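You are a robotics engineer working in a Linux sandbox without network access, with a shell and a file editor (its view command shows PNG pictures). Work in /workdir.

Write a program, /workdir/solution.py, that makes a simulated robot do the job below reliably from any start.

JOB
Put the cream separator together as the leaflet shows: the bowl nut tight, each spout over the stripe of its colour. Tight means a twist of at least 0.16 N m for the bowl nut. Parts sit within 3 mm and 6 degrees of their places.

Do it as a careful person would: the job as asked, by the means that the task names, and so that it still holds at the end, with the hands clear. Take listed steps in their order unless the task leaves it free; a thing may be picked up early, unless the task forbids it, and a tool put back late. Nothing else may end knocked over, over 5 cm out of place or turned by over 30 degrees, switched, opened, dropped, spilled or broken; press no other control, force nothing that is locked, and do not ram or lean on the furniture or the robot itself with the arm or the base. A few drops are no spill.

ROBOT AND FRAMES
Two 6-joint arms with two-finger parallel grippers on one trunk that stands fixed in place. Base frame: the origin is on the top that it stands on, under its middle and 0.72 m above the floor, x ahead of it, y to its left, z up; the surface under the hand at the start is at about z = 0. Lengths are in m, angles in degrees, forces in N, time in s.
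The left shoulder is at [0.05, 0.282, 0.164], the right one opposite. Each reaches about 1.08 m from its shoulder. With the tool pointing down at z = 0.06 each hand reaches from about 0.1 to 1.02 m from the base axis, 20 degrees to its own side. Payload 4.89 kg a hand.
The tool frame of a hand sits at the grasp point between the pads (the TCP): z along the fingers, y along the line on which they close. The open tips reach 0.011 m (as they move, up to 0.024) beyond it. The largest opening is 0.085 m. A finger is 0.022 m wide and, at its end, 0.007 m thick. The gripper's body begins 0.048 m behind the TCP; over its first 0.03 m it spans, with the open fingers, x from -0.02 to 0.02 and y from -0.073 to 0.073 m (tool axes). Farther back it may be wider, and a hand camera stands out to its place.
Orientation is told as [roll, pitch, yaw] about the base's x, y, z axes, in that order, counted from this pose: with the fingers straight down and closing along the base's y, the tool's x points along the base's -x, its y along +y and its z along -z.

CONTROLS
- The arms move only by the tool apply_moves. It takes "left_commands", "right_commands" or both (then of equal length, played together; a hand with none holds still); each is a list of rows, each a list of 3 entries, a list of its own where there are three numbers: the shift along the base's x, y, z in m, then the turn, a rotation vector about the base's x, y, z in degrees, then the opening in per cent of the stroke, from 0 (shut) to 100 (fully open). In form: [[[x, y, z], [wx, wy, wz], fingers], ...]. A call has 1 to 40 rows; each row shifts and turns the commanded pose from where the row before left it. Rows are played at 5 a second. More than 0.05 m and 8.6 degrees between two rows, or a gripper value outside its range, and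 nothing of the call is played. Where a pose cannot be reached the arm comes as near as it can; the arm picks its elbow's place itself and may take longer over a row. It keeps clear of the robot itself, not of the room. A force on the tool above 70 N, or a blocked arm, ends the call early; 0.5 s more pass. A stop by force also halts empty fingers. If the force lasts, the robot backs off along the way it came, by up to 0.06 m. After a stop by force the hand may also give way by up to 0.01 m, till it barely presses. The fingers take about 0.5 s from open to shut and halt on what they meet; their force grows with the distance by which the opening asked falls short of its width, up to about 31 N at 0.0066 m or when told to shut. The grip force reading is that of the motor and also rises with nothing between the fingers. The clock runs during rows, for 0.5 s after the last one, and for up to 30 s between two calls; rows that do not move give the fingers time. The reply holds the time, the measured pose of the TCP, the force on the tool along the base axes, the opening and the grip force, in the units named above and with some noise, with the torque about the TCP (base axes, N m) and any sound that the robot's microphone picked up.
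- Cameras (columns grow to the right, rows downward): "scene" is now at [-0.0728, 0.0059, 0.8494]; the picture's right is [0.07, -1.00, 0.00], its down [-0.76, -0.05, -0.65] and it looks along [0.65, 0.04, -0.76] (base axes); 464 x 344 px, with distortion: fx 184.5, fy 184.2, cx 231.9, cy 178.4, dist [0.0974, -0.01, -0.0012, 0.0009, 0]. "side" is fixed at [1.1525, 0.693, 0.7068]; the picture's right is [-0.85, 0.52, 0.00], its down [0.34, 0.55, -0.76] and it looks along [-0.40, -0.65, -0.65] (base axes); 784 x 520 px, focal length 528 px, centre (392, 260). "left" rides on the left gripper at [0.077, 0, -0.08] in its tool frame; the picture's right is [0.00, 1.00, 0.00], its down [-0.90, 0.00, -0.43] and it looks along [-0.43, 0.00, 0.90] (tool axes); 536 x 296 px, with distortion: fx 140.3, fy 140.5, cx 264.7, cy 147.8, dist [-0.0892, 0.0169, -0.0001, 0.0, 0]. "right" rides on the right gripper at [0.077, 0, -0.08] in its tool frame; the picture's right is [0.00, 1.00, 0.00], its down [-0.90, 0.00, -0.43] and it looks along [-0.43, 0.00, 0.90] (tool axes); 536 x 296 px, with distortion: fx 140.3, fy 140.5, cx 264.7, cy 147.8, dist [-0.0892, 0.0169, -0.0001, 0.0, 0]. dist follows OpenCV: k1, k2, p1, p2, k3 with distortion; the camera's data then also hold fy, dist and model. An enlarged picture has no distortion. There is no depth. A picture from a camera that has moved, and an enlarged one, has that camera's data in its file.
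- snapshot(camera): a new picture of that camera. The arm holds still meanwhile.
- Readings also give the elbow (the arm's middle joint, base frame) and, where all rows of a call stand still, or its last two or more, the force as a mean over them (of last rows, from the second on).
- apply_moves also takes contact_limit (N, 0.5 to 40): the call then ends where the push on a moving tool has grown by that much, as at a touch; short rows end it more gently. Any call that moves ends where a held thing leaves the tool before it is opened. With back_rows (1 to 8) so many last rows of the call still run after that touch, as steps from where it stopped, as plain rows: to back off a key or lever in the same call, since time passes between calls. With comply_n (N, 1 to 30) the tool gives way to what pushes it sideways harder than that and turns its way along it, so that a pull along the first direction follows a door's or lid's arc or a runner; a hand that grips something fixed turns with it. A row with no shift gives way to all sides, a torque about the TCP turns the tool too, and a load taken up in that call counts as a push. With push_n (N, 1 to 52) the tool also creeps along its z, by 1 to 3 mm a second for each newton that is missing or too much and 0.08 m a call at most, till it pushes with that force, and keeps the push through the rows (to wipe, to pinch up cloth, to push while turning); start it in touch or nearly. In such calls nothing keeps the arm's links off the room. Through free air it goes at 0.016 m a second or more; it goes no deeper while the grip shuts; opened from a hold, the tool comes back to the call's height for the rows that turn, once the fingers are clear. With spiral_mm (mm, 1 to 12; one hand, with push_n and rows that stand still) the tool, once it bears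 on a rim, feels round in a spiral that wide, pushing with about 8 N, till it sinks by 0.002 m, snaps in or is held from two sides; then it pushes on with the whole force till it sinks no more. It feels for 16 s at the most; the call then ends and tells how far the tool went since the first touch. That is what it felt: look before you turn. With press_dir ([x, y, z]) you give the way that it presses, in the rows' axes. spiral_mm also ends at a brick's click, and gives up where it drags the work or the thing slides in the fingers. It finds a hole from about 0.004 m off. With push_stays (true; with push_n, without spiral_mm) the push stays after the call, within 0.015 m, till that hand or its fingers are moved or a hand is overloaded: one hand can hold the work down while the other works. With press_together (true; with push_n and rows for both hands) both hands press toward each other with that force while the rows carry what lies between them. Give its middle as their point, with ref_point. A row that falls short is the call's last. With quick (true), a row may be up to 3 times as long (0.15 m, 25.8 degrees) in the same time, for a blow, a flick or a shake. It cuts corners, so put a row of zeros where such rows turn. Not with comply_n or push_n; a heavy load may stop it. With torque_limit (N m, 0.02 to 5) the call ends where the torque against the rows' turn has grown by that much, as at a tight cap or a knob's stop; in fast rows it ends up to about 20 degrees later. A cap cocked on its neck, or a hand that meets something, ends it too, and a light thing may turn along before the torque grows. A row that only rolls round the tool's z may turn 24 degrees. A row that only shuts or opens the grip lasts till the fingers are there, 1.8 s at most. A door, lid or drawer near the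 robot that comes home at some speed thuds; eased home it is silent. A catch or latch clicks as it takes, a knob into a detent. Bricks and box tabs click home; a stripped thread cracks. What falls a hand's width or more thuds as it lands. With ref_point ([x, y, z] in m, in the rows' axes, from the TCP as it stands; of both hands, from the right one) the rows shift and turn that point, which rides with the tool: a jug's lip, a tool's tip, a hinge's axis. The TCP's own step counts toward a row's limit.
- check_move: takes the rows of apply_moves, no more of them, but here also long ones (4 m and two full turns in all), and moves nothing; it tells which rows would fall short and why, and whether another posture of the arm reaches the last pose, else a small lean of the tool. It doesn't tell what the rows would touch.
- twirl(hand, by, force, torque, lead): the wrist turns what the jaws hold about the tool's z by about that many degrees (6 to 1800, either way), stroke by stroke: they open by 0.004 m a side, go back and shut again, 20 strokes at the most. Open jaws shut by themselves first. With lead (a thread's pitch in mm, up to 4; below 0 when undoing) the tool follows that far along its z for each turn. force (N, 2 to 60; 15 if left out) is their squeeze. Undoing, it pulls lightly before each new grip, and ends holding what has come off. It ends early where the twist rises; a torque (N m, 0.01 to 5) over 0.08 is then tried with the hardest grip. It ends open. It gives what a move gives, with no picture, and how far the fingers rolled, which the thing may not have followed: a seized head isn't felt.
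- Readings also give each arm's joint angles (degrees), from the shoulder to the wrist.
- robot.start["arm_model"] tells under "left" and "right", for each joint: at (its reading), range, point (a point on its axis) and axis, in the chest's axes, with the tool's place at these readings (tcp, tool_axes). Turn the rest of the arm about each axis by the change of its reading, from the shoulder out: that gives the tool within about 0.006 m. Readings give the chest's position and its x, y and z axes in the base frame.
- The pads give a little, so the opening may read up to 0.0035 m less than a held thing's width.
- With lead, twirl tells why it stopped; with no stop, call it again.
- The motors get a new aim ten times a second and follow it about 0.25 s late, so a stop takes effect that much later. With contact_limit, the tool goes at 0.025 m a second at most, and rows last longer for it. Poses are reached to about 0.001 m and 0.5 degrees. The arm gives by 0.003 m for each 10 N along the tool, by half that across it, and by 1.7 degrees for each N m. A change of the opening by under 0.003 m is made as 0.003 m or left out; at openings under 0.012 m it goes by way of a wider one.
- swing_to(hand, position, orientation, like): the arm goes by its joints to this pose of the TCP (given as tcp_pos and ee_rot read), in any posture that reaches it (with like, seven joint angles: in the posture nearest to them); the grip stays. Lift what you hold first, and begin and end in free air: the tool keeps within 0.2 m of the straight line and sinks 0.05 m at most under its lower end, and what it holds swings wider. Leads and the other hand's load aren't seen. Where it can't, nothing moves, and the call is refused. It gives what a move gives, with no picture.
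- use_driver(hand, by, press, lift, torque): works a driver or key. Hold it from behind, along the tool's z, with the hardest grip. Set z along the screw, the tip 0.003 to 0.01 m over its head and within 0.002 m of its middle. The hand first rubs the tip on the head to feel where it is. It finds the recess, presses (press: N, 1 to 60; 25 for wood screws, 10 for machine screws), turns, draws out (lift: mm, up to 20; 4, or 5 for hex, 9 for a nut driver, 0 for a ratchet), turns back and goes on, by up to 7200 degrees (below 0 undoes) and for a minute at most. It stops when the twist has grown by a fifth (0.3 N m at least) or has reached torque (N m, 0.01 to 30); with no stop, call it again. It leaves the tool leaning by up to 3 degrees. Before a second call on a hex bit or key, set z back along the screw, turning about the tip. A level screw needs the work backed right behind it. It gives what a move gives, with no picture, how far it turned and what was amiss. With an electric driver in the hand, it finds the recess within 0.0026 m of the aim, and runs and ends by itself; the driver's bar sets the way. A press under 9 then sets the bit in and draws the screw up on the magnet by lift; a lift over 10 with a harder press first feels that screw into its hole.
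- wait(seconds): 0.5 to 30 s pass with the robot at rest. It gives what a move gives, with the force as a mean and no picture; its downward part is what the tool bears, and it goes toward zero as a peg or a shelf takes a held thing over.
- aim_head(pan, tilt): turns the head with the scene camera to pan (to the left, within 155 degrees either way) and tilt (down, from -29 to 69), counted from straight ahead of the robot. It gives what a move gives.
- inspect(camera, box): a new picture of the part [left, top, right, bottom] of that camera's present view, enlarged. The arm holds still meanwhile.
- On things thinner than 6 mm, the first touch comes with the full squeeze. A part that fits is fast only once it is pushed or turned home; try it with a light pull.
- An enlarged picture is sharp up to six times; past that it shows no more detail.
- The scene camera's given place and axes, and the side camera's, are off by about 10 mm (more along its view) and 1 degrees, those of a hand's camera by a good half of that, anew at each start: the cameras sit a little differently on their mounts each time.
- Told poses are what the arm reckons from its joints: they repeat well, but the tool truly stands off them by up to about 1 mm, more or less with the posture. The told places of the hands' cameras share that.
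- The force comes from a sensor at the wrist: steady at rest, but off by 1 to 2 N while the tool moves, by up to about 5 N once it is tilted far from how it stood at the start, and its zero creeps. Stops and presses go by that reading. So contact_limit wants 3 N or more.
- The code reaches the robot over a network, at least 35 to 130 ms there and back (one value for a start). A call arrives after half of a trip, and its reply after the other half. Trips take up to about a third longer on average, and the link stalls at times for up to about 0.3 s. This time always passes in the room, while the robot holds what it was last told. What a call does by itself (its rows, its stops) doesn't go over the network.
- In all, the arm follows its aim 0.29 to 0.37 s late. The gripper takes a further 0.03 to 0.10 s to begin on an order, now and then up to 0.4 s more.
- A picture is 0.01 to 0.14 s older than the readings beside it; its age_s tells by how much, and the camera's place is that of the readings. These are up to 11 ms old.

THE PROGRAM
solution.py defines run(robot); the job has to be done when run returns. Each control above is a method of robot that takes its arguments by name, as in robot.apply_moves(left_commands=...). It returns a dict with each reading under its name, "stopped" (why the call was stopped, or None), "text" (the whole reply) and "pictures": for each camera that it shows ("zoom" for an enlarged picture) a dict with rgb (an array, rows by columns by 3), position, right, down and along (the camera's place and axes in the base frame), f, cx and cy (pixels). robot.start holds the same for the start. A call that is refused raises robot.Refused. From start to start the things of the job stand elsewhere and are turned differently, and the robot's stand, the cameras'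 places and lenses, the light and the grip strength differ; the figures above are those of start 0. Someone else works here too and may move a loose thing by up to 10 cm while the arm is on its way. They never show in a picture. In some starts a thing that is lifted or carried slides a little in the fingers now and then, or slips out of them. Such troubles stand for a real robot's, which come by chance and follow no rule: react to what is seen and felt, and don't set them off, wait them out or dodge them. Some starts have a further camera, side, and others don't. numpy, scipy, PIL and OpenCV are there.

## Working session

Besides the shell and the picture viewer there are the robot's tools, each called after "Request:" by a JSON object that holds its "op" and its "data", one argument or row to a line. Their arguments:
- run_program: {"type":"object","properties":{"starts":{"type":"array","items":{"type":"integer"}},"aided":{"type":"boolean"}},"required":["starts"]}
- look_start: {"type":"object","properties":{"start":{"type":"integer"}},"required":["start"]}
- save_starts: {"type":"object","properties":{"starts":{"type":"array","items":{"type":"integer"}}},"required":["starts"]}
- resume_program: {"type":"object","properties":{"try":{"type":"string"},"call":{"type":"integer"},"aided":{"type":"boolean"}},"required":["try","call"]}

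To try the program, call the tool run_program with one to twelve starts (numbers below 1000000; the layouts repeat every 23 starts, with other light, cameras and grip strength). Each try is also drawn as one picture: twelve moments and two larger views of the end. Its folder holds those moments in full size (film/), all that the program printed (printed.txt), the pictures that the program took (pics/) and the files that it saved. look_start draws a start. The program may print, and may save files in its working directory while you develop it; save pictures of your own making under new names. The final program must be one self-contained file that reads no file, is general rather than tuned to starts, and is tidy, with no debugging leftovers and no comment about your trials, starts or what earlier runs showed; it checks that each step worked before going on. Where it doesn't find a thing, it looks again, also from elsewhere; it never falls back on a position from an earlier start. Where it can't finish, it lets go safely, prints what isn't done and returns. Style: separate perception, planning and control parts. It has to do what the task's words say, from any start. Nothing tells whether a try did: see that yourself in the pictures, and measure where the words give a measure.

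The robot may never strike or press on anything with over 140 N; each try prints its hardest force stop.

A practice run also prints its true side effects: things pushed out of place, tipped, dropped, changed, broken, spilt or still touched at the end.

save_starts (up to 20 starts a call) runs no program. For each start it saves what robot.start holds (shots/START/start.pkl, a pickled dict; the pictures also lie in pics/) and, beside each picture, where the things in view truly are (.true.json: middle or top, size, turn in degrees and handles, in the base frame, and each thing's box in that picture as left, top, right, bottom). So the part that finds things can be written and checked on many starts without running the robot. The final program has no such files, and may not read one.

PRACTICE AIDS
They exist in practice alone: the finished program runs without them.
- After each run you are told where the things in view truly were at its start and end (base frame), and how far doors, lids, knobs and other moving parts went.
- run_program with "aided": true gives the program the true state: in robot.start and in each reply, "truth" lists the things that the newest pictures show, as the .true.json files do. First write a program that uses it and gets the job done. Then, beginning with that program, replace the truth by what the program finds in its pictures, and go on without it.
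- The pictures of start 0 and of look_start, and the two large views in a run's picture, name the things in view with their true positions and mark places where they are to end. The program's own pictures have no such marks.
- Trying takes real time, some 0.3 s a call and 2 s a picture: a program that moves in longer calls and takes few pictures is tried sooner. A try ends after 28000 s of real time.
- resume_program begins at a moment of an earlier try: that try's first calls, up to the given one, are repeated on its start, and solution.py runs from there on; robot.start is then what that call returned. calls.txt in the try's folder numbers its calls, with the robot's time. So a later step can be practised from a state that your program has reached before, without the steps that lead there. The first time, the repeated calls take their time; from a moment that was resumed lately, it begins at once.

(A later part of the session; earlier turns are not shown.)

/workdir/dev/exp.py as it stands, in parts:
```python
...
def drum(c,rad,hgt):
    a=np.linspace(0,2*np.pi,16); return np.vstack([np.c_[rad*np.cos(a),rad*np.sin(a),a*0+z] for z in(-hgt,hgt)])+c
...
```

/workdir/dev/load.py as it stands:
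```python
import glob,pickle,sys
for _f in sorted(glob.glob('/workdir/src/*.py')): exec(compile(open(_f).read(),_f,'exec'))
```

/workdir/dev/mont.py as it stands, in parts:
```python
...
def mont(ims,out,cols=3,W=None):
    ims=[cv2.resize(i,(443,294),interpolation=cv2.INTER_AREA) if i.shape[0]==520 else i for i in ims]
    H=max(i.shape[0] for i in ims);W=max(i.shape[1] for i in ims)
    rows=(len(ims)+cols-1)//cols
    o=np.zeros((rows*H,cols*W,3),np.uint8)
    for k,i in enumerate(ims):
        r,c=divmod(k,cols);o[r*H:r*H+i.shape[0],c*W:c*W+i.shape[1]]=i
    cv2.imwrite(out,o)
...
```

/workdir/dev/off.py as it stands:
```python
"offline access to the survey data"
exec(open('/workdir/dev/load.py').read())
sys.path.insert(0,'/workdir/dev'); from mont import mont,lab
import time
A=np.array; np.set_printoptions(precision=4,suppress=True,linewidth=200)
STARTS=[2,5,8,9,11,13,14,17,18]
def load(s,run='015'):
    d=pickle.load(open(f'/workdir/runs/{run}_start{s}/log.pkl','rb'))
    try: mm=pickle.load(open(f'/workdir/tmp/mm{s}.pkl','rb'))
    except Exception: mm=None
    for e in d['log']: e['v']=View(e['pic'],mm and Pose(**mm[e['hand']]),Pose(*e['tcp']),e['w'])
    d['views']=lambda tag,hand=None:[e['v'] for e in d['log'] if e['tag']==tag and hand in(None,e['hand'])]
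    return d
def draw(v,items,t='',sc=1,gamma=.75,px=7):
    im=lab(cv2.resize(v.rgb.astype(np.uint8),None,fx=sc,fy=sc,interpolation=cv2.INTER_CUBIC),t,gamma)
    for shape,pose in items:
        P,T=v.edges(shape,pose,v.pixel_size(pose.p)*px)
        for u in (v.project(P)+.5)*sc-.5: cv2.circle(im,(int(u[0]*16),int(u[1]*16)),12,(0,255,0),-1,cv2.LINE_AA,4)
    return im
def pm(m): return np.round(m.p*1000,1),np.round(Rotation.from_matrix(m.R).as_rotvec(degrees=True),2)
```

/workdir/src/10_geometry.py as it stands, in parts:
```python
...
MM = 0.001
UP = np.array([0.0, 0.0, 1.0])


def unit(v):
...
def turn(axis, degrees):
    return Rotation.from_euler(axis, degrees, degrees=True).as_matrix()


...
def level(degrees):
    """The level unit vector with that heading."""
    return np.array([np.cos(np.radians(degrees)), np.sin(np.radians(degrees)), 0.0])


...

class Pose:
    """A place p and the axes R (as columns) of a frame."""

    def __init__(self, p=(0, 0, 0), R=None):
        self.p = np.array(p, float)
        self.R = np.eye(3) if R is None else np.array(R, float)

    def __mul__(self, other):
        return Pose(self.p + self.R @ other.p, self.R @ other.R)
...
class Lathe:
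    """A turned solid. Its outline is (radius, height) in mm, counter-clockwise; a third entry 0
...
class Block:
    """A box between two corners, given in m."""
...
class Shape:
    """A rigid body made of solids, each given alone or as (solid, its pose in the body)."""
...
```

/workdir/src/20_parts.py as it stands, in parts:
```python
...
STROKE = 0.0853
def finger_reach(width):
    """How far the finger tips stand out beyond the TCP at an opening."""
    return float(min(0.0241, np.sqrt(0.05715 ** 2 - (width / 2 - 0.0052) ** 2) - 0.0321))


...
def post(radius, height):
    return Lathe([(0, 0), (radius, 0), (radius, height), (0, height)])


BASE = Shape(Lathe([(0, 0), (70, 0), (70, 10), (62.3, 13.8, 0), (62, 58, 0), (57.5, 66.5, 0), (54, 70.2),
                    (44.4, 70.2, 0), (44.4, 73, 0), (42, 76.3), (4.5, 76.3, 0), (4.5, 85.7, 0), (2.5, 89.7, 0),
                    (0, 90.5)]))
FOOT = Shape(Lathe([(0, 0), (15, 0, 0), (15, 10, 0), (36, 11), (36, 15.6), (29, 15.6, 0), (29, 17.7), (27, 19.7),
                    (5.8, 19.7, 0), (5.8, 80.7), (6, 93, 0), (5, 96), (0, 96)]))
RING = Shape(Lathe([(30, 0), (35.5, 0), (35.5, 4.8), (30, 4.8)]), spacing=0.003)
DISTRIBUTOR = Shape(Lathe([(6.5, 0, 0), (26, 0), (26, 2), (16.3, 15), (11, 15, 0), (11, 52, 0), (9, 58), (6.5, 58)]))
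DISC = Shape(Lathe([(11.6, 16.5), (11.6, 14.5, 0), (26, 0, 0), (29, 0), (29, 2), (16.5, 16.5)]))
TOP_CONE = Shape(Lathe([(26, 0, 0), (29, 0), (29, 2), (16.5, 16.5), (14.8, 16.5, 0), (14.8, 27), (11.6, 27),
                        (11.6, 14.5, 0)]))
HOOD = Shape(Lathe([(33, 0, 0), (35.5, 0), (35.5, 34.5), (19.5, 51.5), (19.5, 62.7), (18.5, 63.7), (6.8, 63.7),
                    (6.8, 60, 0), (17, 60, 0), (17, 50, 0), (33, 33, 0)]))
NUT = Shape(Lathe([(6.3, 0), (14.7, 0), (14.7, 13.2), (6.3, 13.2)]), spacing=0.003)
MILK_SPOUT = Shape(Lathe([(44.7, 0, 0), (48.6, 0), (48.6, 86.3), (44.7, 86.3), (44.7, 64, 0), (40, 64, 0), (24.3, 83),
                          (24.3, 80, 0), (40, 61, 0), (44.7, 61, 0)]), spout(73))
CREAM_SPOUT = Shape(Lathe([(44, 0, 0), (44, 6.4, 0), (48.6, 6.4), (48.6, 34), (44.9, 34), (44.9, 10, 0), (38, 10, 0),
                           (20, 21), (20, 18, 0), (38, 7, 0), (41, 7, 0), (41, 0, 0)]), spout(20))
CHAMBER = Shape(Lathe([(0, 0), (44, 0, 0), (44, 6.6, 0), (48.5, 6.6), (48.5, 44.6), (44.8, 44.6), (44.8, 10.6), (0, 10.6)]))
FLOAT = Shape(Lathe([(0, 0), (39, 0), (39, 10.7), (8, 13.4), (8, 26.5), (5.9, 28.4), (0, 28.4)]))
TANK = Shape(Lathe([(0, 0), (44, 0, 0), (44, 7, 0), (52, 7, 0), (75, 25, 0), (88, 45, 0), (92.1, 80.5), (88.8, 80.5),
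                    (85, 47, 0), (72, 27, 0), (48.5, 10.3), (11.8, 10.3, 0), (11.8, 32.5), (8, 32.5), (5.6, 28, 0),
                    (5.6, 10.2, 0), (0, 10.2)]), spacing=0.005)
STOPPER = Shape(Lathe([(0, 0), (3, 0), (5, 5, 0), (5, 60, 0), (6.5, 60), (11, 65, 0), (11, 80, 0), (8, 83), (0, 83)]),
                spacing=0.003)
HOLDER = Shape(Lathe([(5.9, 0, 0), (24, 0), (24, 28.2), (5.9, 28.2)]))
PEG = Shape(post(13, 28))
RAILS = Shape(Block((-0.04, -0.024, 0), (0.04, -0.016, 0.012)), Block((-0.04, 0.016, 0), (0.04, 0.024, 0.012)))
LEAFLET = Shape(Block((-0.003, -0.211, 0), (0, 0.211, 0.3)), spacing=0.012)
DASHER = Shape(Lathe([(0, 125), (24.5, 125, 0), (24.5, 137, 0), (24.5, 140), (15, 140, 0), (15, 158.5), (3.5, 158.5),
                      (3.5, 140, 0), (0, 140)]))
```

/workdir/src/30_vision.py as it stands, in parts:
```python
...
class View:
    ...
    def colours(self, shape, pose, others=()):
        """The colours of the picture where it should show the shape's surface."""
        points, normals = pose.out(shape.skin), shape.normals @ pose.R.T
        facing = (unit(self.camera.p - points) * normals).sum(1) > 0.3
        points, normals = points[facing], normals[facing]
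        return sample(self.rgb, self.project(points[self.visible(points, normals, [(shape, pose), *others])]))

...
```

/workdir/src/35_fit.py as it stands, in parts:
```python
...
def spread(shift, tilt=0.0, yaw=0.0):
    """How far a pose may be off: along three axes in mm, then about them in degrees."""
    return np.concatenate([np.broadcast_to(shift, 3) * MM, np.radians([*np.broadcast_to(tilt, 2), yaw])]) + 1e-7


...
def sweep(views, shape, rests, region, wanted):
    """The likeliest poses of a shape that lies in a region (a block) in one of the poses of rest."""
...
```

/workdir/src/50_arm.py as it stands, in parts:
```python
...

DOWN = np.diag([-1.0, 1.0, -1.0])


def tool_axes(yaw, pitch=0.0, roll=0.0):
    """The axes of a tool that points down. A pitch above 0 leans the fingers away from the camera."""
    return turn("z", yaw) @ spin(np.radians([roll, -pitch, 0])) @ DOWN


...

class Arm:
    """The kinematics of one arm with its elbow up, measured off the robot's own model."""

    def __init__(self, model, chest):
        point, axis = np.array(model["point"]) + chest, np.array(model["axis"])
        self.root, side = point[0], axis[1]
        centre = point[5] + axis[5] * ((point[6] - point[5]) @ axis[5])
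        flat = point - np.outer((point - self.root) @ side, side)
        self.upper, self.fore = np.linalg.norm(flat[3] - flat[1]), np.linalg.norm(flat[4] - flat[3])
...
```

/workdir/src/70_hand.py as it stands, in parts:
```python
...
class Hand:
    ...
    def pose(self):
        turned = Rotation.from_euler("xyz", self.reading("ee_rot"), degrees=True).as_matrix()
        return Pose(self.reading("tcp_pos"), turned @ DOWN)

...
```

View /workdir/start0/pics/000_side.png

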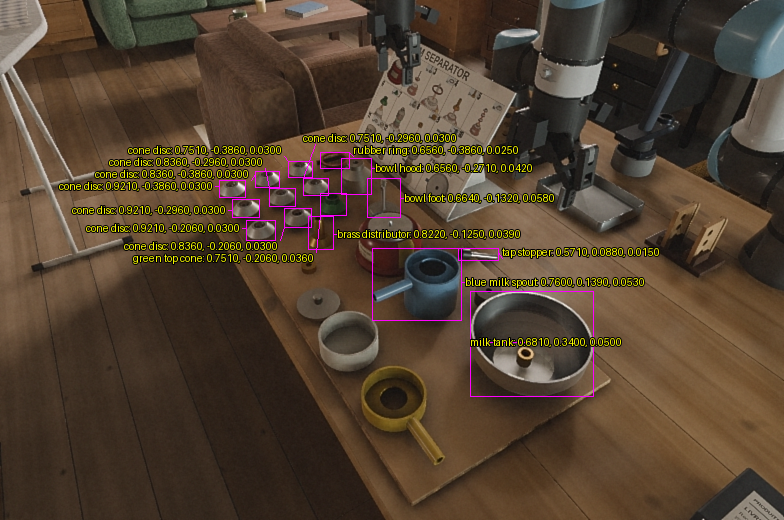

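```bash
cd /workdir && ls runs runs/012_start0 runs/011_start0 | head -80; cat solution.py; cat tmp/q9.py; cat tmp/q3.py; cat tmp/q7.py; cat tmp/q8.py; cat dev/mont.py
```

```text
runs:
002_start0
003_start0
004_start0
005_start0
006_start0
007_start0
008_start0
009_start0
010_start0
011_start0
012_start0
013_start1
013_start12
013_start4
013_start7
014_start4
015_start11
015_start13
015_start14
015_start17
015_start18
015_start2
015_start5
015_start8
015_start9
016_start17
016_start4

runs/011_start0:
calls.txt
film
film.png
log.pkl
pics
printed.txt
solution.py

runs/012_start0:
calls.txt
film
film.png
log.pkl
pics
printed.txt
solution.py
exec(open('/workdir/dev/exp.py').read())
import os,time
def run(robot):
    rd=dict(robot.start); lo=robot
    L,R=Hand(lo,'left',rd),Hand(lo,'right',rd)
    tr=[t for t in rd['truth'] if t['name']=='green top cone']
    B=A(tr[0]['centre'])*[1,1,0]+[-.030,.195,.01]; H=B*[1,1,0]+[-.515,-.170,0]
    L.go(Pose((.5,.4,.39),L.pose.R)); R.go(Pose([*R.pose.p[:2],.39],R.pose.R))
    root=R.arm.root
    def at(b,far,z,pitch): 
        Rr=tool_axes(b,pitch); return Pose(root*[1,1,0]+level(b)*far+level(b+90)*.134+UP*z,Rr)
    for far,z,pitch in ((.45,.36,0),(.62,.2,0),(.75,.16,0),(.87,.16,15),(.95,.16,25)):
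        R.go(at(3,.6,.38,0)); R.go(at(3,far,max(z,.25),pitch),at(3,far,z,pitch))
        for b in np.arange(0,-30,-1.):
            R.go(at(b,far,z,pitch),rest=1)
            if 'leant' in rd['text']:
                q=H-root; print(far,'contact',R.reading('joint angles')[:2],'along',round(q@level(b),4),'side',round(q@level(b+90),4),rd['text'].split('leant')[1][:30].split('\n')[0]); break
        else: print(far,'free',R.reading('joint angles')[:2])
        R.go(at(3,far,z,pitch),at(3,far,max(z,.25),pitch))
exec(open('/workdir/dev/off.py').read())
from scipy.ndimage import maximum_filter
D={s:load(s) for s in STARTS}
rs=np.arange(.002,.04,.0005); zs=np.arange(.11,.17,.0005); phi=np.linspace(0,2*np.pi,60,endpoint=False); M=np.zeros((len(zs),len(rs)))
for s,d in D.items():
    v=d['views']('dasher')[0]; c=fit([v],Shape(Lathe([(3.5,150,0),(15,150,0),(15,158.5),(3.5,158.5)])),Pose(d['B']*[1,1,0]+[-.516,-.17,0]),spread((2,2,.1))).pose.p
    for j,r in enumerate(rs):
        M[:,j]+=v.agreement(np.c_[r*np.cos(phi),r*np.sin(phi),phi*0]+c,np.c_[-np.sin(phi),np.cos(phi),phi*0],.7,zs[:,None]*UP).mean(1)/9
i,j=np.nonzero((M==maximum_filter(M,(7,5)))&(M>.05)); o=np.argsort(-M[i,j])[:10]; print([(round(rs[j[k]]*1000,1),round(zs[i[k]]*1000,1),round(M[i[k],j[k]],2)) for k in o])
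exec(open('/workdir/dev/off.py').read())
def body(s): return Shape(s.pieces[0])
K=dict(base=(BASE,.01,1),tank=(TANK,.01,1),blue=(body(MILK_SPOUT),.01,1),yellow=(body(CREAM_SPOUT),.01,1),chamber=(CHAMBER,.01,1),float=(FLOAT,.01,1),foot=(FOOT,.01,1),hood=(HOOD,.01,1),ring=(RING,.022,1),disc=(DISC,.022,8),green=(TOP_CONE,.022,1),dist=(DISTRIBUTOR,.01,1),holder=(HOLDER,.01,1),nut=(NUT,.01,1))
C={**pickle.load(open('tmp/cand2.pkl','rb')),**pickle.load(open('tmp/cand13.pkl','rb'))}
D={s:load(s) for s in STARTS}; W={}
for n,(sh,z,c) in K.items():
    row=[];sup=[];cols=[]
    for s in STARTS:
        d=D[s]; cand=C[s,n]; G=d['B']+[.03,-.195,.012]
        if n=='green': cand=[(G,0)]
        if n=='disc': cand=[x for x in cand if gap(x[0],G)>.02 and x[0][0]>G[0]-.01]
        W[s,n]=[x[0] for x in cand[:c]]; sup.append(f'{cand[c-1][1]:.2f}/{cand[c][1] if len(cand)>c else 0:.2f}')
        for p in W[s,n]:
            col=np.vstack([v.colours(sh,Pose(p)) for v in d['views']('survey') if v.frames(p,-15)]); l=np.log(col+8)
            cols.append(np.median(np.c_[l[:,0]-l[:,1],l[:,2]-l[:,1],l[:,1]],0))
    cols=A(cols); print(f'{n:8s}',' '.join(sup)); print('      r/g',np.round(np.percentile(cols[:,0],[0,50,100]),2),'b/g',np.round(np.percentile(cols[:,1],[0,50,100]),2),'g',np.round(np.exp(np.percentile(cols[:,2],[0,50,100]))))
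pickle.dump(W,open('tmp/where.pkl','wb'))
cols=[]
for s in STARTS:
    for h in('left','right'):
        l=np.log(np.vstack([v.rgb[::8,::8].reshape(-1,3) for v in D[s]['views']('cal',h)])+8); cols.append(np.median(np.c_[l[:,0]-l[:,1],l[:,2]-l[:,1],l[:,1]],0))
print(np.round(A(cols)[:,:2].T,2))
exec(open('/workdir/dev/off.py').read())
mm=pickle.load(open('tmp/mm0.pkl','rb'))
def L(run):
    l=pickle.load(open(f'runs/{run}_start0/log.pkl','rb'))
    for e in l:
        if e['hand']!='side': e['v']=View(e['pic'],Pose(**mm[e['hand']]),Pose(*e['tcp']),e.get('w',.085))
    return l
l=L('012'); V=[e['v'] for e in l if e['tag']=='stopper' and e['hand']!='side']
t=[t for t in __import__('json').load(open('shots/0/pics/000_side.true.json'))['things'] if 'stopper' in t['name']][0]; print(t)
S=Shape(Lathe([(0, 0), (3, 0), (5, 5, 0), (5, 60, 0), (6.5, 60), (11, 65, 0), (11, 80, 0), (8, 83), (0, 83)]),spacing=.003)
R=between(UP,level(t['yaw']-90)*np.sin(np.radians(t['tilt']))+UP*np.cos(np.radians(t['tilt']))); p=Pose(A(t['centre'])-R[:,2]*.0415,R)
f=fit(V[:3],S,p,spread(2,2,2),spans=(8,6,4,3,3,2,2)); print(p.p,f.pose.p,f.pose.tilt,heading(f.pose.axis),f.support)
ims=[]
for v in V[:3]:
    im=draw(v,[(S,f.pose)],'',2.2,.6,9); u=(v.project(f.pose.out(S.middle))*2.2).astype(int); ims.append(im[max(0,u[1]-320):u[1]+320,max(0,u[0]-290):u[0]+290])
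mont(ims,'tmp/a.png',3)
mont([lab(v.rgb.astype(np.uint8),i,.7) for i,v in enumerate(V[3:])],'tmp/b.png',3)
exec(open('/workdir/dev/off.py').read())
def col(V,sh,p):
    l=np.log(np.vstack([v.colours(sh,p) for v in V])+8); return np.round(np.median(np.c_[l[:,0]-l[:,1],l[:,2]-l[:,1],l[:,1]],0),2)
def lying(hd,tilt,z):
    R=between(UP,level(hd)*np.sin(np.radians(tilt))+UP*np.cos(np.radians(tilt))); return Pose(UP*z-R[:,2]*.0415,R)
for s in STARTS:
    d=load(s); V=d['views']('dasher'); t=time.time()
    for mount in (None,'told'):
        if mount: V[0].camera=V[0].told
        C=sweep(V,DASHER,[Pose()],Block((.1,-.45,0),(.32,-.05,0)),5); F=sorted([fit(V,DASHER,p,spread((4,4,.1))) for p in C],key=lambda f:-f.support)
        print(s,'dasher',*[f'{np.round(f.pose.p-d["B"],3)[:2]} {f.support:.2f}' for f in F[:2]],col(V,DASHER,F[0].pose),end=' | ')
    print()
    V=d['views']('survey'); tr=[t for t in d['start'] if t['name']=='tap stopper'][0]; t=time.time()
    rests=[lying(h,84,.016) for h in range(0,360,12)]+[Pose()]
    C=sweep(V,STOPPER,rests,Block((.48,-.2,0),(.74,.3,0)),8); F=[]
    for p in C:
        c=p.out(STOPPER.middle); W=[v for v in V if v.frames(c,-15)]
        F.append(fit(W,STOPPER,p,spread((4,4,5),8,8),frame=Pose(c),spans=(6,4,3,2,2)))
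    F.sort(key=lambda f:-f.support); f=F[0]
    print('   stopper',round(time.time()-t,1),np.round((f.pose.out(STOPPER.middle)-tr['centre'])*1000,1),round(f.pose.tilt),tr['tilt'],round(wrap(heading(f.pose.axis)-tr['yaw']+90)),[round(f.support,2) for f in F[:4]],col(V,STOPPER,f.pose))
import pickle,sys,cv2,numpy as np
def mont(ims,out,cols=3,W=None):
    ims=[cv2.resize(i,(443,294),interpolation=cv2.INTER_AREA) if i.shape[0]==520 else i for i in ims]
    H=max(i.shape[0] for i in ims);W=max(i.shape[1] for i in ims)
    rows=(len(ims)+cols-1)//cols
    o=np.zeros((rows*H,cols*W,3),np.uint8)
    for k,i in enumerate(ims):
        r,c=divmod(k,cols);o[r*H:r*H+i.shape[0],c*W:c*W+i.shape[1]]=i
    cv2.imwrite(out,o)
def lab(rgb,t,gamma=1):
    im=np.ascontiguousarray(rgb[...,::-1])
    if gamma!=1: im=(255*(im/255.)**gamma).astype(np.uint8)
    cv2.putText(im,str(t),(4,14),0,0.5,(0,255,255),1); return im
if __name__=='__main__':
    L=pickle.load(open(sys.argv[1],'rb')); sel=sys.argv[3:]
    ims=[lab(e['pic']['rgb'],f"{i} {e['tag']}",.75) for i,e in enumerate(L) if (e['tag'] in sel and e['hand']!='side') or (e['hand']=='side' and 'side:'+e['tag'] in sel) or str(i) in sel or sel==['all']]
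    mont(ims,'/workdir/tmp/a.png',int(sys.argv[2]))
```

```bash
cd /workdir && cat runs/0*/printed.txt | grep '  >' | sed 's/[0-9.]\+/N/g' | sort | uniq -c | sort -rn | head -30; echo; cat runs/012_start0/solution.py; echo; head -c 3500 runs/012_start0/printed.txt; grep -n -B3 -A3 'left the tool' runs/0*/printed.txt | cut -c1-260 | head -20
```

```text
    111   > stops so far: N
    111   > hardest press of base, trunk or arm so far: N N
     19   > the right upper arm leant on something, up to N N
      9   > stopped in row N (right hand): the force on the tool changed by as much as was asked; 
      7   > strokes: N
      7   > stopped in row N (left hand): the force on the tool changed by as much as was asked; 
      7   > fingers rolled: N
      6   > stopped in row N (right hand): the force on the tool changed by as much as was asked; the commanded pose now lies on the row's line, as far along as the tool got
      6   > right hand out of reach, approached as far as the arm can: row N (row N: joint N at its end (N is at the shoulder); short by N m and N degrees)
      4   > stopped in row N (right hand): the arm was blocked (upper arm on something outside); the commanded pose is now the measured one
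      1   > the right tool went since the first touch: [-N, -N, -N]
      1   > stopped in row N (right hand): the torque grew by the amount asked; the commanded pose is now the measured one
      1   > stopped in row N (right hand): the held thing left the tool; the commanded pose is now the measured one

exec(open('/workdir/dev/exp.py').read())
def run(robot):
    x=X(robot); h=x.R; l=x.L; B=A([.7214,-.0107,0])
    def st(t):
        x.side(B+UP*.15,.07,'nut'); T=x.robot.truth
        print(t,'yaw',round(tool_angles(h.pose.R)[0],1),'z',h.pose.p[2],'F',h.force,'Mz',h.reading('moment')[2],'L',l.force,l.reading('moment'),[T[n]['yaw'] for n in('bowl nut','bowl hood','bowl foot')])
    z=h.pose.p[2]-.0008; h.fingers(.038); h.go(Pose([B[0],B[1],z],tool_axes(120)))
    g=gripat(B,.125,-30,80,.008,w=.071); back=g.shifted(-g.axis*.07)
    l.go(back.raised(.12),back,opening=STROKE); l.go(g,step=.01,contact_limit=5); x.show(l,'at'); l.fingers(0); x.show(l,'hold')
    h.fingers(0); st('grip'); y=120
    for k in range(14):
        y-=12; h.go(Pose([B[0],B[1],z],tool_axes(y)),rest=2); st(k)
        if abs(h.reading('moment')[2])>.3: break
    h.fingers(.04); st('open'); l.fingers(STROKE); l.go(back,back.raised(.12),step=.03); h.go(h.aim.raised(.05),Pose((.65,-.35,.35),tool_axes(0))); st('end')
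    h=l; c=A([.571,.088,.015]); d=level(-18)
    for p,yw in (((.58,.09,.09),0),((.58,.1,.09),-90),((.56,.1,.09),90)):
        h.go(Pose(A(p)+UP*.05,tool_axes(yw)),Pose(p,tool_axes(yw)),rest=1); x.look(h,c,.045,'stopper',.01)
    k=c+d*.030+UP*.005
    g=gripat(k,0,-18,0,.006,w=.022); h.go(g.raised(.05),opening=.04); h.go(g,step=.008,contact_limit=4); h.fingers(0); x.show(h,'knob'); h.go(g.raised(.05),rest=1); x.look(h,c+UP*.05,.045,'stopper',.01); x.tr('tap stopper')
    S=A([.53,.15,.012]); g=gripat(S,0,100,0,.006,w=.022); h.go(g.raised(.06)); h.go(g.raised(-.004),step=.004,contact_limit=3); h.fingers(.04); h.go(g.raised(.04),rest=4); x.look(h,S,.06,'stopper',.01); x.tr('tap stopper')
    t=x.robot.truth['tap stopper']; hd=100+wrap(2*(t['yaw']-90-100))/2; k=A(t['centre'])+level(hd)*.031; k[2]=.0135; print('heading',hd,k)
    # body leans toward the knob end, camera on the upper side
    g=gripat(k,0,hd,-45,.006,w=.022); h.go(g.raised(.06),g.raised(.02),rest=1); x.look(h,t['centre'],.05,'stopper',.01); h.go(g,step=.005,contact_limit=4); h.fingers(0); x.show(h,'knob')
    h.go(g.raised(.12),step=.03,rest=1); x.look(h,A(t['centre'])+UP*.12,.05,'stopper',.01); x.tr('tap stopper')
    T=A([.6811,.3403,0]); g=gripat(T,.18,0,40,.006,w=.022); h.go(g,rest=2); x.look(h,T+UP*.13,.03,'stopper',.06); x.side(T+UP*.12,.07,'stopper'); x.tr('tap stopper')
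    t=x.robot.truth['tap stopper']; e=(T-t['centre'])*[1,1,0]; g=g.shifted(e); h.go(g.raised(-.05),step=.02,rest=1); x.look(h,T+UP*.08,.03,'stopper',.06); x.side(T+UP*.08,.07,'stopper'); x.tr('tap stopper')
    h.go(g.raised(-.11),step=.003,contact_limit=4); x.show(h,'in'); x.look(h,T+UP*.06,.03,'stopper',.04); x.side(T+UP*.08,.07,'stopper'); x.tr('tap stopper')
    h.fingers(.04); h.go(h.aim.shifted(-g.axis*.04),rest=2); x.look(h,T+UP*.06,.03,'stopper',.04); x.side(T+UP*.06,.07,'stopper'); x.tr('tap stopper','milk tank')
    x.save()

at t 393.8 n 6 p [ 0.7146 -0.006   0.1266] rot [-30.   79.9  -0.2] F [-2.1  0.   1.4] M [0.08 0.11 0.22] w 0.0853 gf 0.1
hold t 395.5 n 7 p [ 0.7138 -0.0058  0.1267] rot [-30.2  80.1  -0.1] F [-4.9  0.5  1.1] M [0.02 0.01 0.14] w 0.0707 gf 30.1
grip yaw 120.1 z 0.1954 F [1.7 0.9 1.7] Mz -0.04 L [-5.   0.6  1.8] [0.13 0.07 0.06] [-123.0, 81.0, -102.0]
0 yaw 108.3 z 0.1954 F [1.6 0.2 0.2] Mz 0.05 L [-3.9 -1.   0.8] [-0.09 -0.05  0.05] [-135.0, 81.0, -102.0]
1 yaw 96.4 z 0.1954 F [2.4 0.3 1.1] Mz 0.12 L [-5.7  0.1  1.9] [ 0.16  0.21 -0.01] [-146.0, 81.0, -103.0]
2 yaw 84.5 z 0.1953 F [ 0.7 -0.6  0.7] Mz 0.25 L [-2.5  0.9  1.7] [-0.07 -0.24 -0.1 ] [-158.0, 81.0, -103.0]
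3 yaw 72.3 z 0.1952 F [-0.2  0.3  0.6] Mz 0.12 L [-2.4  0.9  1.3] [ 0.11  0.2  -0.02] [-161.0, 81.0, -103.0]
4 yaw 60.7 z 0.1952 F [-0.2 -0.1  0.5] Mz 0.28 L [-2.9  1.1  2. ] [ 0.01 -0.1  -0.09] [-164.0, 80.0, -103.0]
5 yaw 48.7 z 0.1951 F [ 1.2 -0.4  0. ] Mz 0.28 L [-1.2  0.2  1. ] [-0.07 -0.12 -0.18] [-175.0, 80.0, -104.0]
6 yaw 36.8 z 0.1951 F [ 0.6 -0.3 -0.5] Mz 0.31 L [-1.9  0.2  1.1] [-0.04 -0.14 -0.15] [174.0, 80.0, -104.0]
open yaw 36.3 z 0.1951 F [ 0.2 -0.8 -0.1] Mz -0.02 L [-3.1  0.1  0.9] [0.11 0.11 0.26] [175.0, 80.0, -103.0]
end yaw -0.0 z 0.3498 F [ 0.2 -0.9 -0.2] Mz -0.01 L [-2.   0.6  0.5] [0.01 0.   0.15] [175.0, 80.0, -103.0]
knob t 437.0 n 38 p [0.5989 0.0788 0.0399] rot [-17.8  -0.    0. ] F [-1.3  0.2  0.9] M [-0.02 -0.21  0.02] w 0.0216 gf 30.7
   truth tap stopper [0.57, 0.088, 0.064] tilt 75 yaw 74.0 z [0.041, 0.087] [0.022, 0.022, 0.083]
  > stopped in row 14 (left hand): the force on the tool changed by as much as was asked; 
   truth tap stopper [0.533, 0.118, 0.009] tilt 84 yaw -169.0 z [-0.007, 0.024] [0.022, 0.022, 0.083]
heading 101.0 [0.52708492 0.14843044 0.0135    ]
knob t 453.6 n 49 p [0.5246 0.1617 0.027 ] rot [ 1.012e+02 -4.520e+01  1.000e-01] F [-1.1  1.7  0.6] M [-0.11 -0.06  0.08] w 0.0221 gf 30.8
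   truth tap stopper [0.533, 0.118, 0.129] tilt 84 yaw -168.0 z [0.113, 0.145] [0.022, 0.022, 0.083]
   truth tap stopper [0.685, 0.34, 0.149] tilt 2 yaw 96.0 z [0.107, 0.191] [0.022, 0.022, 0.083]
   truth tap stopper [0.681, 0.339, 0.1] tilt 2 yaw 96.0 z [0.058, 0.142] [0.022, 0.022, 0.083]
  > stopped in row 15 (left hand): the force on the tool changed by as much as was asked; 
in t 465.6 n 58 p [0.6654 0.3401 0.1074] rot [ 0.1 39.9 -0.2] F [-2.1 -0.8  2.3] M [ 0.07 -0.15  0.16] w 0.0221 gf 30.5
   truth tap stopper [0.681, 0.34, 0.062] tilt 2 yaw 96.0 z [0.02, 0.104] [0.022, 0.022, 0.083]
   truth tap stopper [0.682, 0.339, 0.062] tilt 0 yaw 96.0 z [0.02, 0.103] [0.022, 0.022, 0.083]
   truth milk tank [0.682, 0.34, 0.05] tilt 0 yaw 68.0 z [0.01, 0.09] [0.184, 0.184, 0.08]
runs/008_start0/printed.txt-33-   truth bowl hood [0.721, -0.011, 0.139] tilt 0 yaw 90.0 z [0.107, 0.171] [0.071, 0.071, 0.064]
runs/008_start0/printed.txt-34-   truth rubber ring [0.721, -0.011, 0.105] tilt 0 yaw 88.0 z [0.102, 0.107] [0.071, 0.071, 0.005]
runs/008_start0/printed.txt-35-nut grip t 276.7 n 120 p [ 0.8746 -0.0566  0.0364] rot [15.  17.9 -0.2] F [-0.9 -0.6  0.9] M [ 0.09 -0.12  0.  ] w 0.0296 gf 30.5
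runs/008_start0/printed.txt:36:  > stopped in row 4 (right hand): the held thing left the tool; the commanded pose is now the measured one
runs/008_start0/printed.txt-37-nut bottom z 0.0101 [0.5 0.6 3.7]
runs/008_start0/printed.txt-38-nut t 294.2 n 128 p [ 0.7005 -0.1578  0.0375] rot [20.   0.1 -0.2] F [-0.1  0.2  0.2] M [-0.02 -0.02 -0.01] w 0.0 gf 23.0
runs/008_start0/printed.txt-39-  > stopped in row 9 (right hand): the force on the tool changed by as much as was asked; 
```

```bash
cd /workdir && cat runs/011_start0/solution.py; cat runs/015_start2/solution.py; python3 - <<'E'
import pickle,numpy as np
d=pickle.load(open('runs/015_start2/log.pkl','rb'))
print([(e['tag'],e['pic']['rgb'].shape[:2],round(e['pic']['f'])) for e in d['log']][::2]); print(d['model']['right']['range'])
E
```

```text
exec(open('/workdir/dev/exp.py').read())
def run(robot):
    x=X(robot); h=x.R; B=A([.7212,-.0106,0])
    def both(t): x.show(h,t); x.side(B+UP*.18,.03,'nut'); x.tr('bowl foot','bowl hood','bowl nut')
    def roll(y0,y1,z,lead):
        n=int(np.ceil(abs(y1-y0)/20)); return [Pose([B[0],B[1],z-lead*(y0-y)/360],tool_axes(y)) for y in np.linspace(y0,y1,n+1)[1:]]
    yaw=15; z=h.pose.p[2]-.0008
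    for k in range(9):
        stop=h.play(roll(yaw,-138,z,.00175),torque_limit=.07); z=h.aim.p[2]; yaw=tool_angles(h.aim.R)[0]; both(f'stroke {k}')
        if stop: break
        h.fingers(.038); h.play(roll(-138,182,z,0)); yaw=182; h.fingers(0)
    h.fingers(.038); h.go(Pose(h.aim.p,tool_axes(60)))
    for k in range(3):
        r=h.call('twirl',hand='right',by=360,force=25,torque=.24,lead=1.75); both('twirl'); print(r['text'][-400:])
        if r['stopped']: break
    h.aim=h.pose; h.go(h.aim.raised(.05),opening=.05); h.go(Pose((.65,-.35,.35),tool_axes(0)))
    h=x.L
    def pp(name,true,c,yaw0,yaw1,zc,depth,w,zseat,yaw,pitch,wall=0,rad=.05,up=.02,top=.185,cz=0):
        c=A(c)
        def g(c,dy): return gripat(c,zc,yaw+dy,pitch,depth,level(yaw+dy+90)*wall,w=w)
        dy=yaw1-yaw0; H=top+up
        h.go(g(c*[.9,1,0]+UP*.16,0),g(c,0).raised(.06),g(c,0).raised(.025),opening=w+.013,rest=1); x.look(h,c+UP*zc,rad,name,.015)
        h.go(g(c,0),step=.006,contact_limit=5); x.show(h,'at'); h.fingers(0); x.show(h,name+' grip')
        h.go(g(c,0).raised(.03),step=.01,rest=1); x.show(h,'lift'); x.look(h,c+UP*(zc+.02),rad,name,.02); x.tr(true)
        h.go(g(c,0).raised(.1),g(A([.72,.16,H]),dy/2),g(B+UP*H,dy),step=.03,rest=2); x.show(h,'over'); x.look(h,B+UP*(H+zc*.6),rad+.01,name,.03); x.side(B+UP*H,.06,name); x.tr(true)
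        t=x.robot.truth[true]; e=(B+level(t['yaw'])*cz-t['centre'])*[1,1,0]; print('e',np.round(e,4))
        h.go(g(B+e+UP*H,dy),g(B+e+UP*(zseat+.02),dy),step=.01,contact_limit=5)
        h.go(g(B+e+UP*(zseat-.006),dy),step=.003,contact_limit=5); print(name,'bottom z',round(h.pose.p[2]-g(B,dy).p[2],4),h.force); x.side(B+UP*(zseat+.02),.06,name); x.tr(true)
        h.fingers(w+.01); h.go(h.aim.raised(.05),step=.015,rest=1); x.look(h,B+UP*(zseat+zc),rad+.01,name,.02); x.side(B+UP*(zseat+.02),.06,name); x.tr(true)
        h.go(h.aim.shifted(A([-.03,.12,0])))
    pp('blue','blue milk spout',[.7261,.1398,.01],0,-90,.0863,.010,.004,.0802,35,20,wall=.0467,cz=.0345)
    pp('yellow','yellow cream spout',[.9011,.2949,.01],90,90,.034,.010,.004,.16,-168,-25,wall=.0467,cz=.034)
    pp('chamber','float chamber',[.9081,.1649,.01],0,0,.0446,.013,.004,.188,-175,-30,wall=.0467,top=.195)
    pp('float','tin float',[.908,.0469,.01],0,0,.0225,.004,.016,.199,-180,-20,rad=.04,top=.233)
    for p,yw in (((.62,.1,.13),0),((.6,.14,.1),-90),((.58,.06,.1),90),((.62,.1,.12),-160)):
        h.go(Pose(p,tool_axes(yw)),opening=STROKE,rest=1) if yw==0 else h.go(Pose(A(p)+[-.04,.05,.03],tool_axes(yw)),rest=1) if yw==-90 else None
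    x.look(h,[.571,.088,.015],.05,'stopper',.01)
    h.go(h.aim.raised(.1))
    pp('tank','milk tank',[.6811,.3403,.01],0,0,.0235,.009,.023,.226,-20,0,rad=.09,top=.233)
    x.save()
exec(open('/workdir/dev/exp.py').read())
import os,time
def run(robot):
    rd=dict(robot.start); lo=Loud(robot)
    L,R=Hand(lo,'left',rd),Hand(lo,'right',rd); log=[]
    def keep(v,tag,side):
        log.append(dict(tag=tag,hand=side,tcp=v.tool and (v.tool.p,v.tool.R),w=v.width,pic=dict(rgb=v.rgb.astype(np.uint8),position=v.told.p,right=v.told.R[:,0],down=v.told.R[:,1],along=v.told.R[:,2],f=v.f,cx=v.centre[0]+.5,cy=v.centre[1]+.5)))
    def look(h,pts,tag):
        v=h.picture(pts)
        if v is not None: keep(v,tag,h.side)
    def box(lo_,hi_): return Block(lo_,hi_).surface(.05)[0]
    tr=[t for t in rd['truth'] if t['name']=='green top cone']
    B=A(tr[0]['centre'])*[1,1,0]+[-.030,.195,.01]
    for h in (L,R): h.go(Pose([*h.pose.p[:2],.39],h.pose.R))
    L.go(Pose((.55,.4,.38),tool_axes(0)))
    R.go(Pose((.34,-.15,.38),tool_axes(-100,12)),rest=1)
    look(R,box((.12,-.42,.1),(.28,-.1,.16)),'dasher')
    R.go(Pose((.62,-.28,.38),tool_axes(165,15)),rest=1)
    look(R,box((.35,-.75,0),(.7,.1,.28)),'leaf')
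    for h,ys in ((R,((-.30,-.44),(-.12,-.12))),(L,((.06,.06),(.33,.33)))):
        for y,ty in ys:
            h.go(Pose((.64,y,.34),tool_axes(0,5)),rest=1)
            for x in (.62,.80): look(h,box((x-.12,ty-.2,0),(x+.12,ty+.2,.03)),'survey')
            h.go(Pose((.84,y,.30),tool_axes(0,20)),rest=1)
            look(h,box((.77,ty-.2,0),(1.03,ty+.2,.03)),'survey')
        h.go(Pose((.55,.4 if h is L else -.3,.38),tool_axes(0)))
    fog=Shape(Block((.5,-.8,0),(1.1,.7,.115)),spacing=.05)
    for h,o in ((L,R),(R,L)):
        room=Room(h.arm,[(fog,Pose()),(LEAFLET,Pose(B+[-.171,-.255,-.01],turn('y',-30)))],o.arm.posture(o.aim)[0]); b=h.arm.bearing(Pose(B,tool_axes(0)))
        for yaw,dist in ((0,.27),(-120,.17),(0,.16),(120,.17),(160,.25)):
            p=room.vantage(h.told_camera,B+UP*.07,dist,b+yaw)
            way=p and room.route(h.aim,p,STROKE)
            if not way: print('no vantage',h.side,yaw,p is None); continue
            for c in way: h.go(c,rest=1)
            look(h,drum(B+UP*.04,.09,.045),'cal')
        for c in room.route(h.aim,Pose((.55,.4 if h is L else -.3,.38),tool_axes(0)),STROKE): h.go(c,rest=1)
    pickle.dump(dict(log=log,truth=lo.truth,start=[t for t in robot.start['truth']],B=B,model=rd['arm_model'],chest=rd['chest position']),open('log.pkl','wb'))
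    print('time',rd['time'])
[('dasher', (294, 536), 314), ('survey', (294, 536), 356), ('survey', (294, 536), 321), ('survey', (294, 536), 503), ('survey', (294, 536), 372), ('survey', (294, 536), 319), ('survey', (294, 536), 507), ('cal', (294, 536), 385), ('cal', (294, 536), 213), ('cal', (294, 536), 356), ('cal', (294, 536), 229), ('cal', (294, 536), 231)]
[[-170.0, 170.0], [-95.0, 112.0], [0.0, 0.0], [2.0, 164.0], [-66.0, 273.0], [-170.0, 170.0], [-175.0, 175.0]]
```

```bash
cd /workdir && python3 - <<'E'
import re
p='src/20_parts.py'; s=open(p).read()
i=s.index('DASHER = ')
s=s[:i]+'''DASHER = Shape(Lathe([(0, 131), (28, 131, 0), (28, 137), (15, 137, 0), (15, 158.5), (4, 158.5), (4, 137, 0), (0, 137)]))
DASHER_BLADES = Shape(post(58, 143), spacing=0.02)
TURNING_HAND = Shape(Lathe([(0, -160), (106, -160), (106, -76), (78, -76), (78, -28), (58, -28), (58, -13), (36, -13),
                            (36, 24), (0, 24)]), spacing=0.02)
'''
open(p,'w').write(s)
E
cat > src/25_job.py <<'E'
# --------------------------------------------------------------------------- models: how parts are held and where they go

BOARD = 0.010
THREAD_LEAD = 0.00175
NUT_RUN = 0.011


@dataclass(frozen=True)
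class Grip:
    """A way to hold a part. The pads close to a width round a point at some height in the part: on its axis,
    or on its wall at a radius. That point lies some depth behind their tips and aside from their middle."""
    height: float
    depth: float
    width: float
    opening: float
    pitches: tuple
    radius: float = 0.0
    aside: float = 0.0
    drop: float = 0.0
    fits: bool = True

    @property
    def squeeze(self):
        return max(0.0, self.width - 0.012)

    def point(self, pitch):
        """The held point in the tool's frame."""
        return np.array([np.sign(pitch) * self.aside, 0, finger_reach(self.width) - self.depth])

    def tool(self, azimuth, pitch, wall=1):
        """The tool's pose in the part's frame."""
        R = tool_axes(azimuth, pitch)
        return Pose(UP * self.height + R[:, 1] * wall * self.radius - R @ self.point(pitch), R)


def either(*pitches):
    return tuple(signed for pitch in pitches for signed in dict.fromkeys((pitch, -pitch)))


def wall_grip(rim):
    return Grip(rim, 0.010, 0.005, 0.016, (-20, -10, 20, 10, -30, 30, 0), radius=0.0467)


def rim_grip():
    return Grip(0.001, 0.005, 0.058, 0.070, either(0, 10, 20, 30), drop=0.024)


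def lying(shape, direction, tilt, height):
    """The pose of a shape that leans in a direction, with its middle at a height."""
    R = turn("z", direction) @ turn("y", tilt)
    return Pose(UP * height - R @ shape.middle, R)


@dataclass(eq=False)
class Kind:
    """A kind of thing: its shape, its colour as log(red / green) and log(blue / green), and its grips.
    It waits on the board, on a perch or in one of its poses of rest."""
    name: str
    shape: Shape
    hue: tuple
    grips: tuple = ()
    count: int = 1
    perch: Shape = None
    poses: tuple = ()

    @property
    def has_tube(self):
        return len(self.shape.pieces) > 1

    @cached_property
    def body(self):
        return Shape(self.shape.pieces[0]) if self.has_tube else self.shape

    @cached_property
    def rests(self):
        return list(self.poses) or [Pose(UP * (BOARD + (0.012 if self.perch else 0)))]


STEEL, BRASS = (0.12, -0.12), (0.35, -0.56)
base = Kind("stand", BASE, (0.43, -0.14))
foot = Kind("bowl foot", FOOT, STEEL, (Grip(0.070, 0.016, 0.012, 0.040, either(0, 10, 20, 30)),))
ring = Kind("rubber ring", RING, (0.68, -0.23), perch=RAILS, grips=tuple(
    Grip(height, 0, 0.0055, 0.015, either(40), radius=0.03275, aside=0.011, drop=0.012) for height in (-0.0015, 0.0007)))
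distributor = Kind("distributor", DISTRIBUTOR, BRASS, (Grip(0.042, 0.016, 0.022, 0.045, either(0, 10, 20, 30)),))
disc = Kind("cone disc", DISC, STEEL, (rim_grip(),), count=8, perch=PEG)
top_cone = Kind("green top cone", TOP_CONE, (-0.22, -0.35), perch=PEG,
                grips=(Grip(0.0225, 0.004, 0.0296, 0.045, either(0, 10, 18)), rim_grip()))
hood = Kind("bowl hood", HOOD, STEEL, (Grip(0.0595, 0.005, 0.0387, 0.055, either(0, 10, 20)),
                                       Grip(0.026, 0.007, 0.0707, STROKE, either(20, 30))))
nut = Kind("bowl nut", NUT, BRASS, (Grip(0.007, 0.005, 0.0294, 0.045, (0,)),
                                    Grip(0.009, 0.004, 0.0294, 0.045, either(12, 24), aside=0.003, fits=False)))
milk_spout = Kind("blue spout", MILK_SPOUT, (-0.12, 0.09), (wall_grip(0.0863),))
cream_spout = Kind("yellow spout", CREAM_SPOUT, (0.26, -0.66), (wall_grip(0.034),))
chamber = Kind("float chamber", CHAMBER, STEEL, (wall_grip(0.0446),))
tin_float = Kind("float", FLOAT, STEEL, (Grip(0.0215, 0.005, 0.016, 0.032, either(0, 10, 20, 28)),))
tank = Kind("milk tank", TANK, (0.06, -0.05), (Grip(0.023, 0.008, 0.0239, 0.040, either(0, 10, 18)),))
stopper = Kind("stopper", STOPPER, STEEL,
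               (Grip(0.0725, 0.0055, 0.022, 0.040, either(45, 55, 35, 65, 20), aside=-0.005),
                Grip(0.0725, 0.0055, 0.022, 0.040, either(90), fits=False)),
               poses=(Pose(), Pose(UP * BOARD), *(lying(STOPPER, direction, tilt, height) for direction in range(0, 360, 12)
                                                  for tilt, height in ((84, 0.009), (84, 0.019), (75, 0.015), (95, 0.015)))))
holder = Kind("stopper's holder", HOLDER, (0.22, -0.14))
KINDS = (foot, ring, distributor, disc, top_cone, hood, nut, milk_spout, cream_spout, chamber, tin_float, tank, stopper,
         holder)
HOOD_HOLD = Grip(0.0175, 0.008, 0.0707, STROKE, either(80, 70))


@dataclass
class Step:
    """A step of the leaflet. The part goes onto another one; its bottom meets that one's mouth on its way
    down to the seat (both counted from the stand's bottom). A screwed part is turned on by some degrees."""
    kind: Kind
    onto: Kind
    mouth: float
    seat: float
    screw: float = 0.0


STEPS = (Step(foot, base, 0.0905, 0.0761),
         Step(ring, foot, 0.101, 0.0917),
         Step(distributor, foot, 0.1721, 0.0957),
         *(Step(disc, distributor, 0.1721, 0.098 + 0.00315 * k) for k in range(disc.count)),
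         Step(top_cone, distributor, 0.1721, 0.1227),
         Step(hood, foot, 0.1721, 0.0975),
         Step(nut, foot, 0.174, 0.172, screw=150),
         Step(milk_spout, base, 0.0783, 0.070),
         Step(cream_spout, milk_spout, 0.1563, 0.1502),
         Step(chamber, cream_spout, 0.1842, 0.178),
         Step(tin_float, chamber, 0.1984, 0.1884),
         Step(tank, chamber, 0.2226, 0.2159),
         Step(stopper, tank, 0.2484, 0.2261))
E
python3 - <<'E'
p='/workdir/src/50_arm.py'; s=open(p).read()
i=s.index('DOWN = '); j=s.index('class Arm')
blk=s[i:j]
open(p,'w').write(s[:i]+'\n'+s[j:])
p='/workdir/src/10_geometry.py'; s=open(p).read()
blk=blk.replace('DOWN = np.diag([-1.0, 1.0, -1.0])\n\n\n','')
s=s.replace("UP = np.array([0.0, 0.0, 1.0])\n","UP = np.array([0.0, 0.0, 1.0])\nDOWN = np.diag([-1.0, 1.0, -1.0])\n")
s=s.replace('class Pose:',blk+'''def drum(bottom, radius, height):
    """Points on the two rims of an upright cylinder."""
    rim = np.array([level(degrees) for degrees in range(0, 360, 20)]) * radius + bottom
    return np.vstack([rim, rim + UP * height])


class Pose:''')
open(p,'w').write(s)
E
python3 - <<'E'
exec(open('/workdir/dev/off.py').read())
d=load(2); arm=Arm(d['model']['right'],A(d['chest'])); print(vars(arm))
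for s in STARTS:
    d=load(s); V=d['views']('dasher'); V[0].camera=V[0].told
    C=sweep(V,DASHER,[Pose()],Block((.1,-.45,0),(.32,-.05,0)),5); F=sorted([fit(V,DASHER,p,spread((4,4,3))) for p in C],key=lambda f:-f.support)
    print(s,*[f'{np.round(f.pose.p-d["B"]*[1,1,0],3)} {f.support:.2f}' for f in F[:3]])
E
```

```text
{'root': array([ 0.06  , -0.4198,  0.164 ]), 'upper': np.float64(0.42507997595840696), 'fore': np.float64(0.3920502125841163), 'upper_offset': np.float64(0.13798691999999999), 'fore_offset': np.float64(0.006976229999999968), 'offset': np.float64(0.13406872999999997), 'wrist': np.float64(0.09999011428273909), 'hand': np.float64(0.24203002155528186), 'roll_range': 175.0}
2 [-0.513 -0.175  0.001] 0.48 [-0.616 -0.25  -0.001] 0.29 [-0.481 -0.124 -0.004] 0.27
5 [-0.612 -0.332  0.002] 0.38 [-0.526 -0.181  0.001] 0.35 [-0.496 -0.136 -0.004] 0.23
8 [-0.52  -0.176 -0.004] 0.35 [-0.597 -0.315  0.   ] 0.29 [-0.422 -0.058  0.   ] 0.15
9 [-0.521 -0.18  -0.003] 0.48 [-0.499 -0.105 -0.011] 0.37 [-0.655 -0.175  0.001] 0.31
11 [-0.511 -0.174  0.005] 0.41 [-0.477 -0.122  0.002] 0.31 [-0.62  -0.318 -0.001] 0.30
13 [-0.523 -0.171 -0.001] 0.43 [-0.601 -0.361  0.001] 0.27 [-0.363 -0.142 -0.   ] 0.23
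14 [-0.509 -0.166 -0.   ] 0.40 [-0.592 -0.263  0.001] 0.23 [-0.479 -0.119 -0.009] 0.20
17 [-0.508 -0.167 -0.003] 0.53 [-0.475 -0.107 -0.003] 0.32 [-0.59  -0.217 -0.   ] 0.25
18 [-0.517 -0.182 -0.   ] 0.54 [-0.496 -0.106 -0.006] 0.38 [-0.658 -0.189  0.   ] 0.35
```

```bash
cd /workdir && python3 - <<'E'
exec(open('/workdir/dev/off.py').read())
ims=[]
for s in (5,8,9,18):
    d=load(s); V=d['views']('dasher'); V[0].camera=V[0].told
    C=sweep(V,DASHER,[Pose()],Block((.1,-.45,0),(.32,-.05,0)),5); F=sorted([fit(V,DASHER,p,spread((4,4,3))) for p in C],key=lambda f:-f.support)
    ims.append(draw(V[0],[(DASHER,f.pose) for f in F[:2]],s,1.3,.7,5))
    for f in F[:3]:
        l=np.log(V[0].colours(DASHER,f.pose)+8); print(s,round(f.support,2),np.round(np.median(np.c_[l[:,0]-l[:,1],l[:,2]-l[:,1],l[:,1]],0),2))
mont(ims,'tmp/a.png',2)
E
```

```text
5 0.38 [ 0.14 -0.13  3.68]
5 0.35 [ 0.21 -0.12  3.53]
5 0.23 [ 0.27 -0.29  3.88]
8 0.35 [ 0.24 -0.12  3.59]
8 0.29 [ 0.13 -0.08  3.71]
8 0.15 [ 0.28 -0.28  3.92]
9 0.48 [ 0.21 -0.15  3.79]
9 0.37 [ 0.22 -0.33  4.2 ]
9 0.31 [ 0.11 -0.12  3.47]
18 0.54 [ 0.15 -0.11  3.82]
18 0.38 [ 0.19 -0.3   4.18]
18 0.35 [ 0.09 -0.12  3.62]
```

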